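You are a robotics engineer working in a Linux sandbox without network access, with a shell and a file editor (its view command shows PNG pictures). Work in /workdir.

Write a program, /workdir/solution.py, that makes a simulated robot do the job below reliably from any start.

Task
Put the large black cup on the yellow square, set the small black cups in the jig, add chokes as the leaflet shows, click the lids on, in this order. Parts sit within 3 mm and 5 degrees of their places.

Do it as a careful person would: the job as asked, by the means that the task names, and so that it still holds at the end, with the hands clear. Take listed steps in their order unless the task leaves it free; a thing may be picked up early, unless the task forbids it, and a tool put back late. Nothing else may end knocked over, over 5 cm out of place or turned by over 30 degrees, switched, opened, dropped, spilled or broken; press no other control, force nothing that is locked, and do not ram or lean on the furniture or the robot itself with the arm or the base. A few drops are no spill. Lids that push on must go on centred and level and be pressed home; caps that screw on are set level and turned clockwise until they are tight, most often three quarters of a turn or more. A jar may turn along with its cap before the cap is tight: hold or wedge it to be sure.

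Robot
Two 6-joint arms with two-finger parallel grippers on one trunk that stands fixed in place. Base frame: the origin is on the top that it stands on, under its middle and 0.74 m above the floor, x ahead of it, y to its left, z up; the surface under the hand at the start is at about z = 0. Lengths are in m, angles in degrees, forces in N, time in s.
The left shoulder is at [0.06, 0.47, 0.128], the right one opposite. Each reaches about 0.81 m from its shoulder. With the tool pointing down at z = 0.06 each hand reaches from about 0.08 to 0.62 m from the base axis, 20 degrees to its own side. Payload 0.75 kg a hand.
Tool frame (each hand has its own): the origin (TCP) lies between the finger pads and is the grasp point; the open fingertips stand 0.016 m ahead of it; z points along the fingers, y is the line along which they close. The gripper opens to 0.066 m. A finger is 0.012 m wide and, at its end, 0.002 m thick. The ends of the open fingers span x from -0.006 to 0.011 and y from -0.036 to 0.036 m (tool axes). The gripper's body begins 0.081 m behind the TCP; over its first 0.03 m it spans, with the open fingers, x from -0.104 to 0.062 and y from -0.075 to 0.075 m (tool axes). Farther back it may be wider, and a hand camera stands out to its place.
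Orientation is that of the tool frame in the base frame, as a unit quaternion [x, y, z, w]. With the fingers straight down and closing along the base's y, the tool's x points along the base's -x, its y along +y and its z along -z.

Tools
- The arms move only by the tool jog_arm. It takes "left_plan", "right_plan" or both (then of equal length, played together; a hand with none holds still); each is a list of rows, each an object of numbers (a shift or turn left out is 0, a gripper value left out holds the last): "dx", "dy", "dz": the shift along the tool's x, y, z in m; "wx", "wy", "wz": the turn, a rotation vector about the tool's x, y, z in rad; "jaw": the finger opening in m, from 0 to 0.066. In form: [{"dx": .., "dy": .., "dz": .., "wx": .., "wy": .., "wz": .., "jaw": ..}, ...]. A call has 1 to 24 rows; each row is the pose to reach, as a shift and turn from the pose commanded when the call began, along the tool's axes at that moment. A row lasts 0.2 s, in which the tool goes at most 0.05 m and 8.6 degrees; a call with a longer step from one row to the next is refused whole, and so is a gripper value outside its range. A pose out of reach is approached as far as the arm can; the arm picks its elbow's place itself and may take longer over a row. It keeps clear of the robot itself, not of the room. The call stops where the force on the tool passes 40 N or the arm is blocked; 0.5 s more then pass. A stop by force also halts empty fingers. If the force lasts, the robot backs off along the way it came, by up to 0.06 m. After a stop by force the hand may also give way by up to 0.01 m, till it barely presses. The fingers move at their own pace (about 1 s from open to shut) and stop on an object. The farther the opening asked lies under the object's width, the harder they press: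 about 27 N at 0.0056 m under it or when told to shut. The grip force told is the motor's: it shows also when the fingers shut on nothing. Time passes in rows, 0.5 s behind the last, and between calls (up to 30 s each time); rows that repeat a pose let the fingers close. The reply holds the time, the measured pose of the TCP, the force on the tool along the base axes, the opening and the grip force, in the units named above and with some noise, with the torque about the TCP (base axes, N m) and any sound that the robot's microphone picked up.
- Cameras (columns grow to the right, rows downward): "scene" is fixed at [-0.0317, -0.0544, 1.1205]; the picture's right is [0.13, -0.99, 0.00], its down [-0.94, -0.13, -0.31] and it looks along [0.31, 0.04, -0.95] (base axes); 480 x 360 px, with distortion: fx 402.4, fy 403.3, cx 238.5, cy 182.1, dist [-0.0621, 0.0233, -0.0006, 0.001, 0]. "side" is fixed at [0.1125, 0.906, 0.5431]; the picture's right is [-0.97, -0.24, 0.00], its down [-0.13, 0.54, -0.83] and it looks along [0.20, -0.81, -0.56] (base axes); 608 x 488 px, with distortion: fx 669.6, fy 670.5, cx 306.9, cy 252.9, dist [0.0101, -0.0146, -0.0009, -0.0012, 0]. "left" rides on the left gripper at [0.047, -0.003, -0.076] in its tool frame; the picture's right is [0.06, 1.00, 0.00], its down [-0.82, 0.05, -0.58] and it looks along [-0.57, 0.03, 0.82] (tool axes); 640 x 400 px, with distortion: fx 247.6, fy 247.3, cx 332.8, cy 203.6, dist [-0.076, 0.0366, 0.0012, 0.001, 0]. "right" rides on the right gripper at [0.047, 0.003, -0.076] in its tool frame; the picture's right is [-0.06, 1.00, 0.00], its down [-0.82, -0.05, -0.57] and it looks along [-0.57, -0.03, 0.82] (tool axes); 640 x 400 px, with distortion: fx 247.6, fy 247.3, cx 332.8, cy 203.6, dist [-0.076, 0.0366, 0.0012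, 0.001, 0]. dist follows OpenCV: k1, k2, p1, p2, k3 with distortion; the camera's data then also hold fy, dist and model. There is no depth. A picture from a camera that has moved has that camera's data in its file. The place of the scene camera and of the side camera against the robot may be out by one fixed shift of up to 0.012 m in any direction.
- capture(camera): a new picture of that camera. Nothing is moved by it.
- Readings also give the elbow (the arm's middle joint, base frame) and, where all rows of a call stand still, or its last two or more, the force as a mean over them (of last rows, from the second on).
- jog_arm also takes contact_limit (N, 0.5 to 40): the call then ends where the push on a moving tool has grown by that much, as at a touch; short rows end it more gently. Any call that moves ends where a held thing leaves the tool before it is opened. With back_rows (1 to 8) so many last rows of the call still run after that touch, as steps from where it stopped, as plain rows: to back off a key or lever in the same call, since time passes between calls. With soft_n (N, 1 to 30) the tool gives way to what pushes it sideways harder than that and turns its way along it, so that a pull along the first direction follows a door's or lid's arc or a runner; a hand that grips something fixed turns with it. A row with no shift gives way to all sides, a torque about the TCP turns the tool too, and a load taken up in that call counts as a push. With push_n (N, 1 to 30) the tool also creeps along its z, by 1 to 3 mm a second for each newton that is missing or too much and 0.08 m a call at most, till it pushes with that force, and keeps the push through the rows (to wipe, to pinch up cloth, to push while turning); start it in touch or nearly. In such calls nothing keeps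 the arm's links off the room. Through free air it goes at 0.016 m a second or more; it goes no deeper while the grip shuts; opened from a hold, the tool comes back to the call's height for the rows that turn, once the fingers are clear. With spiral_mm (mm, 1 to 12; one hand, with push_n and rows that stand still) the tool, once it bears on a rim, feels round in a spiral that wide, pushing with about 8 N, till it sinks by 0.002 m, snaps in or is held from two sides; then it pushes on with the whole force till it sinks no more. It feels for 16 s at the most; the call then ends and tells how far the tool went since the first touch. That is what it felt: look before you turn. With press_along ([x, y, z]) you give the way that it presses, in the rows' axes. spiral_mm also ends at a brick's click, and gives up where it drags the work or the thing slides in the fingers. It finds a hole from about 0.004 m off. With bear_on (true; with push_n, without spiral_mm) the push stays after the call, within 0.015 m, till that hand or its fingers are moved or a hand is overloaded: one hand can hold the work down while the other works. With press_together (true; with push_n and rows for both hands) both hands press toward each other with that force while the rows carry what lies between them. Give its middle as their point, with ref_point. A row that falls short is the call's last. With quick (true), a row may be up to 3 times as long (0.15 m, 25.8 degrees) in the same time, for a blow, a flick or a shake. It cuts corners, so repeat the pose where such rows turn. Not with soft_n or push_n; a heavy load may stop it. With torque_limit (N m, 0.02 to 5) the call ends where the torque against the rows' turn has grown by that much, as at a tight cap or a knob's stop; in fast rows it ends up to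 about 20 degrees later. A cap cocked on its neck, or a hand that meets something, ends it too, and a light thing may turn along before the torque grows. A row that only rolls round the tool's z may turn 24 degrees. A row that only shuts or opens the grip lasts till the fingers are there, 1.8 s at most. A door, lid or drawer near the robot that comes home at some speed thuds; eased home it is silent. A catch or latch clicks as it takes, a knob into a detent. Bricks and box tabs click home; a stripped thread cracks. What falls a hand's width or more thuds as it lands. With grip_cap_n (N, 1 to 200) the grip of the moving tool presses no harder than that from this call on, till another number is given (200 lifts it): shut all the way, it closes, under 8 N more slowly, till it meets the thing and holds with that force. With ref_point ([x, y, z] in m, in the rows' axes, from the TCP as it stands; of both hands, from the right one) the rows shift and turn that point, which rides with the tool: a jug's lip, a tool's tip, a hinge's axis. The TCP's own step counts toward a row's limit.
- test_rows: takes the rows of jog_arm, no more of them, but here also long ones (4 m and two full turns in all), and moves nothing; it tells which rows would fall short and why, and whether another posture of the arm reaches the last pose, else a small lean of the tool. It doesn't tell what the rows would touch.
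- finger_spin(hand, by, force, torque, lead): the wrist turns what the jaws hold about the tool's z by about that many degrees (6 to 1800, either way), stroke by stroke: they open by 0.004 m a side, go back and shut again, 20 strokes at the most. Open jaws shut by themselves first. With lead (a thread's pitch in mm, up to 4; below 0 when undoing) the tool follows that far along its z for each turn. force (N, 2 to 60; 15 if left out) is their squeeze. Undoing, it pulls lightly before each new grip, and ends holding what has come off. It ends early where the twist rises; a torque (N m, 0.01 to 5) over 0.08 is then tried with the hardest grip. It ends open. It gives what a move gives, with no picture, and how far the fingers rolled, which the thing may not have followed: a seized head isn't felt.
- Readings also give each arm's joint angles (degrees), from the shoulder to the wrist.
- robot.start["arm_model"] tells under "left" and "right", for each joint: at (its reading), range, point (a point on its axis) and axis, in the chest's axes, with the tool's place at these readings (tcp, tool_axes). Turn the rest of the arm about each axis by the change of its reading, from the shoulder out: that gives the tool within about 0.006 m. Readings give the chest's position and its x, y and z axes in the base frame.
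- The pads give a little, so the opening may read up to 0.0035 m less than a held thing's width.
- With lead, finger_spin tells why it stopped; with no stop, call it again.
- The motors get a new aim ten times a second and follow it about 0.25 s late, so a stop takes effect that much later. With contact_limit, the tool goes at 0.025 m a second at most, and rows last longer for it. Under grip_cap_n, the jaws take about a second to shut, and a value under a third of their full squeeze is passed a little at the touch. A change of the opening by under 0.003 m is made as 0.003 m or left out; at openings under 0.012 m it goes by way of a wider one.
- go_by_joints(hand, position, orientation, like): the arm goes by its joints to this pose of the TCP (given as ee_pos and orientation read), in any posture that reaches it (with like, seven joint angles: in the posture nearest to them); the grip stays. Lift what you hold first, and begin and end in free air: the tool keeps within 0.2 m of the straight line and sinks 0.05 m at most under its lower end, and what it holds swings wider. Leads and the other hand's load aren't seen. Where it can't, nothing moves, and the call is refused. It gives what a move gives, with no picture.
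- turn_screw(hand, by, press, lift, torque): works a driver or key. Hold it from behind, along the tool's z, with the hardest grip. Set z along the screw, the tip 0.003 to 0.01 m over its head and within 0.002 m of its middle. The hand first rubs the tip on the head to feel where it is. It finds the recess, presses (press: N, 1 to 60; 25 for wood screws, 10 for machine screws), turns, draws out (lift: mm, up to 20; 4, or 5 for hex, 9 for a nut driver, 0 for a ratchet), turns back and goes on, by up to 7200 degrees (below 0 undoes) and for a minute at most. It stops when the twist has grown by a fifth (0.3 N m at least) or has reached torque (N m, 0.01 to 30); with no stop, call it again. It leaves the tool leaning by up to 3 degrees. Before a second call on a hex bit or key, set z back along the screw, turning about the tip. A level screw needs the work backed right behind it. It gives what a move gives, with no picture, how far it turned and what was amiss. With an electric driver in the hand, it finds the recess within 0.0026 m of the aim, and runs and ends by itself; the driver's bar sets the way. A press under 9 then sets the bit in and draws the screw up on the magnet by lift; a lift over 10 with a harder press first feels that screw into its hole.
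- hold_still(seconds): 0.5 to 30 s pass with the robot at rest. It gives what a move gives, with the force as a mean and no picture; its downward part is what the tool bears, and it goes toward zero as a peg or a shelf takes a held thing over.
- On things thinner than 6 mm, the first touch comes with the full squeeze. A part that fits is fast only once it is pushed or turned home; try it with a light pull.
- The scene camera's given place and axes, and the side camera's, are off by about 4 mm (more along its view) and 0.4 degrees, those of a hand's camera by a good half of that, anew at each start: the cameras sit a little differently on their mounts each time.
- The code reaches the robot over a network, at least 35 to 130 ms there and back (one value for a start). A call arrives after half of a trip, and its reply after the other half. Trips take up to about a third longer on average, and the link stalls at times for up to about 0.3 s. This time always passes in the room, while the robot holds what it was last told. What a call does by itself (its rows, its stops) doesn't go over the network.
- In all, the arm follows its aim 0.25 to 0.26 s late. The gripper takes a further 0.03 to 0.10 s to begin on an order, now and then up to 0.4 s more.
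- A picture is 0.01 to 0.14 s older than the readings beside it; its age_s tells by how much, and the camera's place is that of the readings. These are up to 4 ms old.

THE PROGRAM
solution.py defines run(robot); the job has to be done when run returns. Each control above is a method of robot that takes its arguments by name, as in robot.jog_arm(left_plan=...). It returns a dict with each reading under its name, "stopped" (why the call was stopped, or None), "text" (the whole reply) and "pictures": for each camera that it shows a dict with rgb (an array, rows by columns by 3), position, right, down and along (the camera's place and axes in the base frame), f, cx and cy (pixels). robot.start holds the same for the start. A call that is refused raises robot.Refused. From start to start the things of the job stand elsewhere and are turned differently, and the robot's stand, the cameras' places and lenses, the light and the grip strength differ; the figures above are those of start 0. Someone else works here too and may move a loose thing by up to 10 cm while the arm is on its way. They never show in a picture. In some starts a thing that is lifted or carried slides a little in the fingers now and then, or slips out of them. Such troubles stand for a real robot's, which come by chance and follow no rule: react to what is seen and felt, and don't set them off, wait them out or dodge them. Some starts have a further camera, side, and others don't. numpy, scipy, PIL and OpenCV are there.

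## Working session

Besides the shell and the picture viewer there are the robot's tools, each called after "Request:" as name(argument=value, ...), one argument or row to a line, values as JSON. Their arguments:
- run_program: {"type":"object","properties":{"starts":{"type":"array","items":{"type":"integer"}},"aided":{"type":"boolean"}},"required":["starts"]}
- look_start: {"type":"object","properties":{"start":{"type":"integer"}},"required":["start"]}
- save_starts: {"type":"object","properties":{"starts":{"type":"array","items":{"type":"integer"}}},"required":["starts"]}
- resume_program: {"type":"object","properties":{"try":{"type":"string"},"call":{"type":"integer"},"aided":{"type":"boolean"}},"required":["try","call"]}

Start 0 reads:
clock: 0.0
left_ee_pos: [0.3221, 0.1443, 0.2129]
left_orientation: [0.003, 1.0, 0.008, -0.007]
left_wrist_force: [-0.4, -0.1, 0.2]
left_torque: [0.01, 0.0, 0.01]
left_width: 0.066
left_grasp_force: 0.2
left_joint angles: [51.1, 12.4, 0.0, 76.8, 0.0, 92.0, 50.8]
left_elbow: [0.1369, 0.3749, 0.408]
right_ee_pos: [0.3125, -0.1644, 0.2808]
right_orientation: [-0.003, 1.0, -0.006, -0.006]
right_wrist_force: [-0.9, -0.6, -0.6]
right_torque: [-0.03, -0.01, -0.02]
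right_width: 0.066
right_grasp_force: 0.1
right_joint angles: [50.3, 9.3, 0.0, 68.0, 0.1, 103.8, 49.9]
right_elbow: [0.1281, -0.388, 0.415]
chest position: [-0.0001, -0.0001, 0.128]
chest axes: [[1.0, 0.0004, 0.0], [-0.0004, 1.0, 0.0], [0.0, 0.0, 1.0]]
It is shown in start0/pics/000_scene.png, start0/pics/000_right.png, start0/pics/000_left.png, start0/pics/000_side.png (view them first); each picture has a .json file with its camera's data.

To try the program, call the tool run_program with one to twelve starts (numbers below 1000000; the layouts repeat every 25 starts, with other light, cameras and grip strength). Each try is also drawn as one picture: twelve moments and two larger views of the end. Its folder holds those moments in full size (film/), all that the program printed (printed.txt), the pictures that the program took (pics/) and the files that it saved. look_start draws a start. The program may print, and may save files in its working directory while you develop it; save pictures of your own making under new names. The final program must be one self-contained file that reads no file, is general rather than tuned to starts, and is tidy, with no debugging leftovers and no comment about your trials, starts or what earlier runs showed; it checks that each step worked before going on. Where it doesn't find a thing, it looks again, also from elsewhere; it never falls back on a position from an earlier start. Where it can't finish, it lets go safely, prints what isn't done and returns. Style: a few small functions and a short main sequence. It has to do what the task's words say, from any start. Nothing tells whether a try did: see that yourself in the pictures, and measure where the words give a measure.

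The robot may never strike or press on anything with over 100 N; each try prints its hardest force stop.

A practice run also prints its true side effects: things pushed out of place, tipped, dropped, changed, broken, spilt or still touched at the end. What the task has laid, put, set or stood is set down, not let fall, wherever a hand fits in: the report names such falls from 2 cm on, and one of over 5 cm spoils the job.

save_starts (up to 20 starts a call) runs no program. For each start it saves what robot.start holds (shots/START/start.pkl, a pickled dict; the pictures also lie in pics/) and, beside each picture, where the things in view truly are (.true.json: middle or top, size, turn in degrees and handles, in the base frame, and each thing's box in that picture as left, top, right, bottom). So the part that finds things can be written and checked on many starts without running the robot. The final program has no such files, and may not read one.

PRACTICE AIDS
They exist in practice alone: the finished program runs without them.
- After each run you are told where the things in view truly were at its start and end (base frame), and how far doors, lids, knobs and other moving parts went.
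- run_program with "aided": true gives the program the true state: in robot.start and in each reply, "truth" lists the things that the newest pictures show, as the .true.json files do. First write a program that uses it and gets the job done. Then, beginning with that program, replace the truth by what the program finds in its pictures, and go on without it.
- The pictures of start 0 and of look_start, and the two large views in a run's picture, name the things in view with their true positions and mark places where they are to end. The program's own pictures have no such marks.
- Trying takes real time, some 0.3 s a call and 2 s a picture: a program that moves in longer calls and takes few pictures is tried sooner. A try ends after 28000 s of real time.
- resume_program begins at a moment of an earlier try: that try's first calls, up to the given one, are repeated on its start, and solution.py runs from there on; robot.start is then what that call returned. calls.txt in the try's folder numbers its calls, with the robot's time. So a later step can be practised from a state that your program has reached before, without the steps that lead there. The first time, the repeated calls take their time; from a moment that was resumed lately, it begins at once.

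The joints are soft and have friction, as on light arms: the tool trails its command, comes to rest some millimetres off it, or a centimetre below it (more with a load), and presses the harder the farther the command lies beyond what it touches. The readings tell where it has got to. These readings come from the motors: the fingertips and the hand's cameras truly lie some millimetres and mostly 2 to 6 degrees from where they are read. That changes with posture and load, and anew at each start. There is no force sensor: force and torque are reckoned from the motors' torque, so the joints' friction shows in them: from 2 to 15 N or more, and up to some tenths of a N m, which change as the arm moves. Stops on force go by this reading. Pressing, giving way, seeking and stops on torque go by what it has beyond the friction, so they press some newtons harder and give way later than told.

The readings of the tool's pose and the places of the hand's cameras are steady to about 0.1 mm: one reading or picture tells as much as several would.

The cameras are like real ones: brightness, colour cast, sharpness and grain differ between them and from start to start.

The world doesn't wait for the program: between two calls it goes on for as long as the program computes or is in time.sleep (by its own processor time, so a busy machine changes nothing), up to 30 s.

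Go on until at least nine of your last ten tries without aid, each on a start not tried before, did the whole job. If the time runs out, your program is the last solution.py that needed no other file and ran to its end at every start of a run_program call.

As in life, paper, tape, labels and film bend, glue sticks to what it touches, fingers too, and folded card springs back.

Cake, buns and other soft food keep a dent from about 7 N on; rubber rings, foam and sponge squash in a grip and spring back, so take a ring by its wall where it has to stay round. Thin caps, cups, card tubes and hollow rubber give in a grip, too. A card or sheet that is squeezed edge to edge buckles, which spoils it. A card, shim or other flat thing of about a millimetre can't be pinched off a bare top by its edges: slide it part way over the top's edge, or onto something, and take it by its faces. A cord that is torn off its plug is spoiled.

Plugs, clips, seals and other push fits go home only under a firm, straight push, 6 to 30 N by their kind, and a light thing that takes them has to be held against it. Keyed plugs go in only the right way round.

```bash
cd /workdir; ls -laR . | head -50; for f in start0/pics/*.json; do echo $f; cat $f; echo; done; nproc; free -g; python -V; pip list 2>/dev/null
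```

```text
.:
total 16
drwxr-xr-x  4 agent agent 4096 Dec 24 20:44 .
drwxr-xr-x 22 root  root  4096 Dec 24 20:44 ..
drwxr-xr-x  2 agent agent 4096 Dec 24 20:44 pics
drwxr-xr-x  3 agent agent 4096 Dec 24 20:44 start0

./pics:
total 8
drwxr-xr-x 2 agent agent 4096 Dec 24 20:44 .
drwxr-xr-x 4 agent agent 4096 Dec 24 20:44 ..

./start0:
total 12
drwxr-xr-x 3 agent agent 4096 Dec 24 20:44 .
drwxr-xr-x 4 agent agent 4096 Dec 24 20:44 ..
drwxr-xr-x 2 agent agent 4096 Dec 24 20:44 pics

./start0/pics:
total 1400
drwxr-xr-x 2 agent agent   4096 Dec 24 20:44 .
drwxr-xr-x 3 agent agent   4096 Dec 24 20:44 ..
-rw-r--r-- 1 agent agent    271 Jan  1  1970 000_left.json
-rw-r--r-- 1 agent agent 354001 Jan  1  1970 000_left.png
-rw-r--r-- 1 agent agent    276 Jan  1  1970 000_right.json
-rw-r--r-- 1 agent agent 384750 Jan  1  1970 000_right.png
-rw-r--r-- 1 agent agent    276 Jan  1  1970 000_scene.json
-rw-r--r-- 1 agent agent 256492 Jan  1  1970 000_scene.png
-rw-r--r-- 1 agent agent    275 Jan  1  1970 000_side.json
-rw-r--r-- 1 agent agent 407926 Jan  1  1970 000_side.png
start0/pics/000_left.json
{"position": [0.2764, 0.1398, 0.2875], "right": [-0.0545, 0.9984, 0.016], "down": [0.8239, 0.036, 0.5656], "along": [0.5641, 0.044, -0.8245], "f": 247.6, "cx": 332.8, "cy": 203.6, "fy": 247.3, "dist": [-0.076, 0.0366, 0.0012, 0.001, 0], "model": "radial", "age_s": 0.086}
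start0/pics/000_right.json
{"position": [0.2669, -0.1618, 0.3566], "right": [0.0529, 0.9985, -0.014], "down": [0.8237, -0.0357, 0.5659], "along": [0.5645, -0.0415, -0.8244], "f": 247.6, "cx": 332.8, "cy": 203.6, "fy": 247.3, "dist": [-0.076, 0.0366, 0.0012, 0.001, 0], "model": "radial", "age_s": 0.074}
start0/pics/000_scene.json
{"position": [-0.0317, -0.0544, 1.1205], "right": [0.1336, -0.991, 0.0], "down": [-0.9407, -0.1269, -0.3146], "along": [0.3118, 0.042, -0.9492], "f": 402.4, "cx": 238.5, "cy": 182.1, "fy": 403.3, "dist": [-0.0621, 0.0233, -0.0006, 0.001, 0], "model": "radial", "age_s": 0.074}
start0/pics/000_side.json
{"position": [0.1125, 0.906, 0.5431], "right": [-0.9718, -0.2356, 0.0], "down": [-0.1314, 0.542, -0.83], "along": [0.1956, -0.8066, -0.5577], "f": 669.6, "cx": 306.9, "cy": 252.9, "fy": 670.5, "dist": [0.0101, -0.0146, -0.0009, -0.0012, 0], "model": "radial", "age_s": 0.073}
2
               total        used        free      shared  buff/cache   available
Mem:               3           0           3           0           0           3
Swap:              0           0           0
Python 3.13.15
```

View /workdir/start0/pics/000_scene.png

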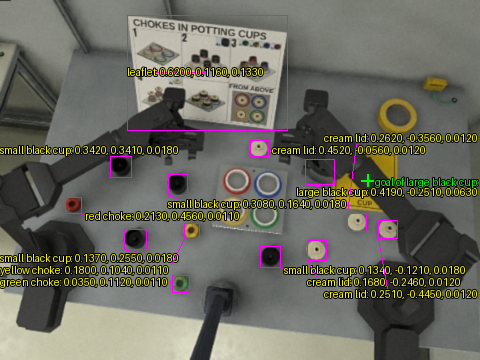

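View /workdir/start0/pics/000_right.png

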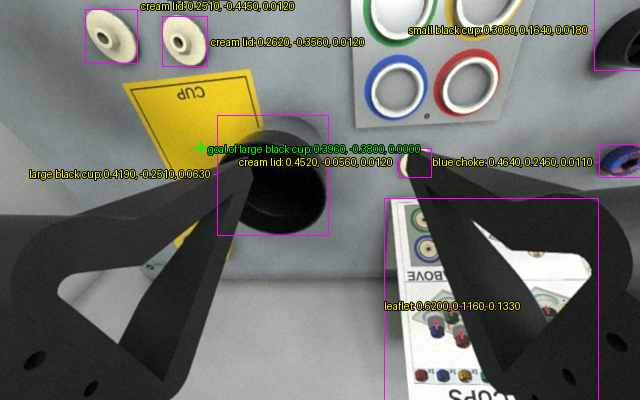

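View /workdir/start0/pics/000_left.png

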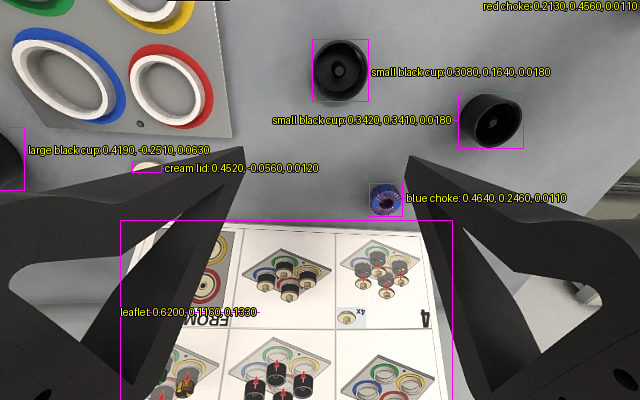

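View /workdir/start0/pics/000_side.png

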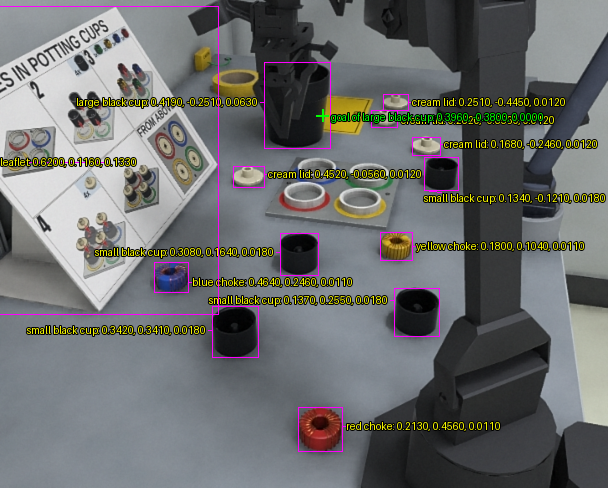

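Request:
save_starts(
  starts=[0,1,2,3,4,5,6,7,8,9,10,11,12,13,14,15,16,17,18,19],
)

```text
shots/0: start.pkl, pics/000_scene.true.json, pics/000_right.true.json, pics/000_left.true.json, pics/000_side.true.json
shots/1: start.pkl, pics/000_scene.true.json, pics/000_right.true.json, pics/000_left.true.json, pics/000_side.true.json
shots/2: start.pkl, pics/000_scene.true.json, pics/000_right.true.json, pics/000_left.true.json, pics/000_side.true.json
shots/3: start.pkl, pics/000_scene.true.json, pics/000_right.true.json, pics/000_left.true.json, pics/000_side.true.json
shots/4: start.pkl, pics/000_scene.true.json, pics/000_right.true.json, pics/000_left.true.json, pics/000_side.true.json
shots/5: start.pkl, pics/000_scene.true.json, pics/000_right.true.json, pics/000_left.true.json, pics/000_side.true.json
shots/6: start.pkl, pics/000_scene.true.json, pics/000_right.true.json, pics/000_left.true.json, pics/000_side.true.json
shots/7: start.pkl, pics/000_scene.true.json, pics/000_right.true.json, pics/000_left.true.json, pics/000_side.true.json
shots/8: start.pkl, pics/000_scene.true.json, pics/000_right.true.json, pics/000_left.true.json, pics/000_side.true.json
shots/9: start.pkl, pics/000_scene.true.json, pics/000_right.true.json, pics/000_left.true.json, pics/000_side.true.json
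shots/10: start.pkl, pics/000_scene.true.json, pics/000_right.true.json, pics/000_left.true.json, pics/000_side.true.json
shots/11: start.pkl, pics/000_scene.true.json, pics/000_right.true.json, pics/000_left.true.json, pics/000_side.true.json
shots/12: start.pkl, pics/000_scene.true.json, pics/000_right.true.json, pics/000_left.true.json, pics/000_side.true.json
shots/13: start.pkl, pics/000_scene.true.json, pics/000_right.true.json, pics/000_left.true.json, pics/000_side.true.json
shots/14: start.pkl, pics/000_scene.true.json, pics/000_right.true.json, pics/000_left.true.json, pics/000_side.true.json
shots/15: start.pkl, pics/000_scene.true.json, pics/000_right.true.json, pics/000_left.true.json, pics/000_side.true.json
shots/16: start.pkl, pics/000_scene.true.json, pics/000_right.true.json, pics/000_left.true.json, pics/000_side.true.json
shots/17: start.pkl, pics/000_scene.true.json, pics/000_right.true.json, pics/000_left.true.json, pics/000_side.true.json
shots/18: start.pkl, pics/000_scene.true.json, pics/000_right.true.json, pics/000_left.true.json, pics/000_side.true.json
shots/19: start.pkl, pics/000_scene.true.json, pics/000_right.true.json, pics/000_left.true.json, pics/000_side.true.json
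```

Request:
save_starts(
  starts=[20,21,22,23,24,25,26,27,28,29,30,31,32,33,34,35,36,37,38,39],
)

```text
shots/20: start.pkl, pics/000_scene.true.json, pics/000_right.true.json, pics/000_left.true.json, pics/000_side.true.json
shots/21: start.pkl, pics/000_scene.true.json, pics/000_right.true.json, pics/000_left.true.json, pics/000_side.true.json
shots/22: start.pkl, pics/000_scene.true.json, pics/000_right.true.json, pics/000_left.true.json, pics/000_side.true.json
shots/23: start.pkl, pics/000_scene.true.json, pics/000_right.true.json, pics/000_left.true.json, pics/000_side.true.json
shots/24: start.pkl, pics/000_scene.true.json, pics/000_right.true.json, pics/000_left.true.json, pics/000_side.true.json
shots/25: start.pkl, pics/000_scene.true.json, pics/000_right.true.json, pics/000_left.true.json, pics/000_side.true.json
shots/26: start.pkl, pics/000_scene.true.json, pics/000_right.true.json, pics/000_left.true.json, pics/000_side.true.json
shots/27: start.pkl, pics/000_scene.true.json, pics/000_right.true.json, pics/000_left.true.json, pics/000_side.true.json
shots/28: start.pkl, pics/000_scene.true.json, pics/000_right.true.json, pics/000_left.true.json, pics/000_side.true.json
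shots/29: start.pkl, pics/000_scene.true.json, pics/000_right.true.json, pics/000_left.true.json, pics/000_side.true.json
shots/30: start.pkl, pics/000_scene.true.json, pics/000_right.true.json, pics/000_left.true.json, pics/000_side.true.json
shots/31: start.pkl, pics/000_scene.true.json, pics/000_right.true.json, pics/000_left.true.json, pics/000_side.true.json
shots/32: start.pkl, pics/000_scene.true.json, pics/000_right.true.json, pics/000_left.true.json, pics/000_side.true.json
shots/33: start.pkl, pics/000_scene.true.json, pics/000_right.true.json, pics/000_left.true.json, pics/000_side.true.json
shots/34: start.pkl, pics/000_scene.true.json, pics/000_right.true.json, pics/000_left.true.json, pics/000_side.true.json
shots/35: start.pkl, pics/000_scene.true.json, pics/000_right.true.json, pics/000_left.true.json, pics/000_side.true.json
shots/36: start.pkl, pics/000_scene.true.json, pics/000_right.true.json, pics/000_left.true.json, pics/000_side.true.json
shots/37: start.pkl, pics/000_scene.true.json, pics/000_right.true.json, pics/000_left.true.json, pics/000_side.true.json
shots/38: start.pkl, pics/000_scene.true.json, pics/000_right.true.json, pics/000_left.true.json, pics/000_side.true.json
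shots/39: start.pkl, pics/000_scene.true.json, pics/000_right.true.json, pics/000_left.true.json, pics/000_side.true.json
```

```bash
cd /workdir; ls shots/0 shots/0/pics; python -c "
import pickle,pprint
s=pickle.load(open('shots/0/start.pkl','rb'))
for k,v in s.items():
    if k=='pictures':
        for c,p in v.items():
            print(c,{a:(b if a!='rgb' else b.shape) for a,b in p.items()})
    else: print(k,':',v)
"; cat shots/0/pics/000_scene.true.json; python -c "import cv2,scipy,numpy,PIL;print(cv2.__version__,scipy.__version__,numpy.__version__,PIL.__version__)"; python -c "import matplotlib"; ls pics
```

```text
shots/0:
pics
start.pkl

shots/0/pics:
000_left.json
000_left.png
000_left.true.json
000_right.json
000_right.png
000_right.true.json
000_scene.json
000_scene.png
000_scene.true.json
000_side.json
000_side.png
000_side.true.json
stopped : None
text : clock: 0.0
left_ee_pos: [0.3221, 0.1443, 0.2129]
left_orientation: [0.003, 1.0, 0.008, -0.007]
left_wrist_force: [-0.4, -0.1, 0.2]
left_torque: [0.01, 0.0, 0.01]
left_width: 0.066
left_grasp_force: 0.2
left_joint angles: [51.1, 12.4, 0.0, 76.8, 0.0, 92.0, 50.8]
left_elbow: [0.1369, 0.3749, 0.408]
right_ee_pos: [0.3125, -0.1644, 0.2808]
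right_orientation: [-0.003, 1.0, -0.006, -0.006]
right_wrist_force: [-0.9, -0.6, -0.6]
right_torque: [-0.03, -0.01, -0.02]
right_width: 0.066
right_grasp_force: 0.1
right_joint angles: [50.3, 9.3, 0.0, 68.0, 0.1, 103.8, 49.9]
right_elbow: [0.1281, -0.388, 0.415]
chest position: [-0.0001, -0.0001, 0.128]
chest axes: [[1.0, 0.0004, 0.0], [-0.0004, 1.0, 0.0], [0.0, 0.0, 1.0]]
clock : 0.0
left_ee_pos : [0.3221, 0.1443, 0.2129]
left_orientation : [0.003, 1.0, 0.008, -0.007]
left_wrist_force : [-0.4, -0.1, 0.2]
left_torque : [0.01, 0.0, 0.01]
left_width : 0.066
left_grasp_force : 0.2
left_joint angles : [51.1, 12.4, 0.0, 76.8, 0.0, 92.0, 50.8]
left_elbow : [0.1369, 0.3749, 0.408]
right_ee_pos : [0.3125, -0.1644, 0.2808]
right_orientation : [-0.003, 1.0, -0.006, -0.006]
right_wrist_force : [-0.9, -0.6, -0.6]
right_torque : [-0.03, -0.01, -0.02]
right_width : 0.066
right_grasp_force : 0.1
right_joint angles : [50.3, 9.3, 0.0, 68.0, 0.1, 103.8, 49.9]
right_elbow : [0.1281, -0.388, 0.415]
chest position : [-0.0001, -0.0001, 0.128]
chest axes : [[1.0, 0.0004, 0.0], [-0.0004, 1.0, 0.0], [0.0, 0.0, 1.0]]
scene {'position': array([-0.0317, -0.0544,  1.1205]), 'right': array([ 0.1336, -0.991 ,  0.    ]), 'down': array([-0.9407, -0.1269, -0.3146]), 'along': array([ 0.3118,  0.042 , -0.9492]), 'f': 402.4, 'cx': 238.5, 'cy': 182.1, 'fy': 403.3, 'dist': array([-0.0621,  0.0233, -0.0006,  0.001 ,  0.    ]), 'model': 'radial', 'age_s': 0.074, 'rgb': (360, 480, 3)}
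right {'position': array([ 0.2669, -0.1618,  0.3566]), 'right': array([ 0.0529,  0.9985, -0.014 ]), 'down': array([ 0.8237, -0.0357,  0.5659]), 'along': array([ 0.5645, -0.0415, -0.8244]), 'f': 247.6, 'cx': 332.8, 'cy': 203.6, 'fy': 247.3, 'dist': array([-0.076 ,  0.0366,  0.0012,  0.001 ,  0.    ]), 'model': 'radial', 'age_s': 0.074, 'rgb': (400, 640, 3)}
left {'position': array([0.2764, 0.1398, 0.2875]), 'right': array([-0.0545,  0.9984,  0.016 ]), 'down': array([0.8239, 0.036 , 0.5656]), 'along': array([ 0.5641,  0.044 , -0.8245]), 'f': 247.6, 'cx': 332.8, 'cy': 203.6, 'fy': 247.3, 'dist': array([-0.076 ,  0.0366,  0.0012,  0.001 ,  0.    ]), 'model': 'radial', 'age_s': 0.086, 'rgb': (400, 640, 3)}
side {'position': array([0.1125, 0.906 , 0.5431]), 'right': array([-0.9718, -0.2356,  0.    ]), 'down': array([-0.1314,  0.542 , -0.83  ]), 'along': array([ 0.1956, -0.8066, -0.5577]), 'f': 669.6, 'cx': 306.9, 'cy': 252.9, 'fy': 670.5, 'dist': array([ 0.0101, -0.0146, -0.0009, -0.0012,  0.    ]), 'model': 'radial', 'age_s': 0.073, 'rgb': (488, 608, 3)}
arm_model : {'left': {'at': [51.15, 12.36, 0.0, 76.83, 0.04, 92.03, 50.78], 'range': [[-175.0, 175.0], [-104.0, 70.0], [0.0, 0.0], [2.0, 178.0], [-175.0, 175.0], [-105.0, 126.0], [-175.0, 175.0]], 'point': [[0.06, 0.47, -0.048], [0.06, 0.47, 0.0], [0.06, 0.47, 0.0], [0.1368, 0.3747, 0.2803], [0.2622, 0.2189, 0.2832], [0.3249, 0.1411, 0.2846], [0.3235, 0.1428, 0.1799]], 'axis': [[0.0, 0.0, -1.0], [0.7788, 0.6273, 0.0], [0.0, 0.0, 0.0], [0.7788, 0.6273, 0.0], [-0.6272, 0.7787, -0.0142], [0.7788, 0.6273, -0.0007], [0.0138, -0.0161, 0.9998]], 'slides': [False, False, False, False, False, False, False], 'tcp': [0.3223, 0.1443, 0.0849], 'tool_axes': [[-0.9999, 0.0055, 0.0131], [0.0057, 0.9999, 0.0161], [-0.013, 0.0161, -0.9998]]},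 'right': {'at': [50.34, 9.26, 0.0, 68.03, 0.13, 103.76, 49.94], 'range': [[-175.0, 175.0], [-104.0, 70.0], [0.0, 0.0], [2.0, 178.0], [-175.0, 175.0], [-105.0, 126.0], [-175.0, 175.0]], 'point': [[0.06, -0.47, -0.048], [0.06, -0.47, 0.0], [0.06, -0.47, 0.0], [0.1283, -0.3876, 0.2865], [0.2529, -0.2374, 0.3305], [0.3151, -0.1623, 0.3525], [0.3137, -0.1636, 0.2478]], 'axis': [[0.0, 0.0, 1.0], [-0.7698, 0.6383, 0.0], [0.0, 0.0, 0.0], [-0.7698, 0.6383, 0.0], [0.6226, 0.751, 0.22], [-0.7701, 0.6379, 0.0022], [-0.0135, -0.0128, -0.9998]], 'slides': [False, False, False, False, False, False, False], 'tcp': [0.3125, -0.1648, 0.1528], 'tool_axes': [[-0.9999, -0.0066, 0.0128], [-0.0067, 0.9999, -0.0127], [-0.0127, -0.0128, -0.9998]]}}
{"time_s": 0.0, "things": [{"name": "large black cup", "centre": [0.419, -0.251, 0.063], "size": [0.13, 0.13, 0.125], "yaw": 44.0, "tilt": 0, "foot_top_z": [0.0, 0.125], "box": [305, 159, 334, 184]}, {"name": "yellow square", "top": [0.396, -0.38, 0.0], "size": [0.18, 0.18], "yaw": -90.0}, {"name": "small black cup", "centre": [0.308, 0.164, 0.018], "size": [0.052, 0.052, 0.036], "yaw": 111.0, "tilt": 0, "foot_top_z": [0.0, 0.036], "box": [168, 174, 187, 195]}, {"name": "red choke", "centre": [0.213, 0.456, 0.011], "size": [0.043, 0.043, 0.022], "yaw": 98.0, "tilt": 0, "foot_top_z": [0.0, 0.022], "box": [65, 197, 81, 213]}, {"name": "small black cup", "centre": [0.137, 0.255, 0.018], "size": [0.052, 0.052, 0.036], "yaw": -170.0, "tilt": 0, "foot_top_z": [0.0, 0.036], "box": [124, 229, 146, 249]}, {"name": "blue choke", "centre": [0.464, 0.246, 0.011], "size": [0.043, 0.043, 0.022], "yaw": -92.0, "tilt": 0, "foot_top_z": [0.0, 0.022]}, {"name": "small black cup", "centre": [0.134, -0.121, 0.018], "size": [0.052, 0.052, 0.036], "yaw": -160.0, "tilt": 0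, "foot_top_z": [0.0, 0.036], "box": [260, 246, 280, 267]}, {"name": "yellow choke", "centre": [0.18, 0.104, 0.011], "size": [0.043, 0.043, 0.022], "yaw": -144.0, "tilt": 0, "foot_top_z": [0.0, 0.022], "box": [184, 223, 199, 239]}, {"name": "small black cup", "centre": [0.342, 0.341, 0.018], "size": [0.052, 0.052, 0.036], "yaw": -46.0, "tilt": 0, "foot_top_z": [0.0, 0.036], "box": [110, 156, 131, 177]}, {"name": "green choke", "centre": [0.035, 0.112, 0.011], "size": [0.043, 0.043, 0.022], "yaw": 83.0, "tilt": 0, "foot_top_z": [0.0, 0.022], "box": [172, 275, 189, 292]}, {"name": "cream lid", "centre": [0.168, -0.246, 0.012], "size": [0.052, 0.052, 0.023], "yaw": -180.0, "tilt": 0, "foot_top_z": [0.0, 0.023], "box": [307, 240, 326, 260]}, {"name": "cream lid", "centre": [0.452, -0.056, 0.012], "size": [0.052, 0.052, 0.023], "yaw": -148.0, "tilt": 0, "foot_top_z": [0.0, 0.023], "box": [250, 140, 268, 156]}, {"name": "cream lid", "centre": [0.251, -0.445, 0.012], "size": [0.052, 0.052, 0.023], "yaw": 66.0, "tilt": 0, "foot_top_z": [0.0, 0.023], "box": [378, 220, 397, 238]}, {"name": "cream lid", "centre": [0.262, -0.356, 0.012], "size": [0.052, 0.052, 0.023], "yaw": -32.0, "tilt": 0, "foot_top_z": [0.0, 0.023], "box": [347, 213, 366, 231]}, {"name": "leaflet", "centre": [0.62, 0.116, 0.133], "size": [0.42, 0.193, 0.265], "yaw": -91.0, "tilt": 0, "foot_top_z": [0.0, 0.265], "box": [127, 15, 287, 130]}]}4.12.0 1.16.1 2.3.5 12.3.0Traceback (most recent call last):
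  File "<string>", line 1, in <module>
    import matplotlib
ModuleNotFoundError: No module named 'matplotlib'
```

```bash
cd /workdir; mkdir -p v; cat > mont.py <<'E'
import sys,cv2,numpy as np
def mont(files,out,cols,scale=1.0,label=True):
    ims=[]
    for f in files:
        im=cv2.imread(f) if isinstance(f,str) else f
        if scale!=1: im=cv2.resize(im,None,fx=scale,fy=scale,interpolation=cv2.INTER_CUBIC if scale>1 else cv2.INTER_AREA)
        if label and isinstance(f,str): cv2.putText(im,f[-28:],(3,12),0,0.4,(0,255,255),1)
        ims.append(im)
    h=max(i.shape[0] for i in ims);w=max(i.shape[1] for i in ims)
    rows=(len(ims)+cols-1)//cols
    M=np.zeros((rows*h,cols*w,3),np.uint8)
    for k,i in enumerate(ims): M[k//cols*h:k//cols*h+i.shape[0],k%cols*w:k%cols*w+i.shape[1]]=i
    cv2.imwrite(out,M)
if __name__=='__main__':
    mont(sys.argv[4:],sys.argv[1],int(sys.argv[2]),float(sys.argv[3]))
E
python mont.py v/a.png 3 1.3 shots/{0,1,2,3,4,5,6,7,8}/pics/000_scene.png
python mont.py v/b.png 4 1 shots/{9,10,11,12,13,14,15,16,17,18,19,20,21,22,23,24}/pics/000_scene.png
python mont.py v/c.png 1 3 shots/0/pics/000_scene.png
```

```text
(no output)
```

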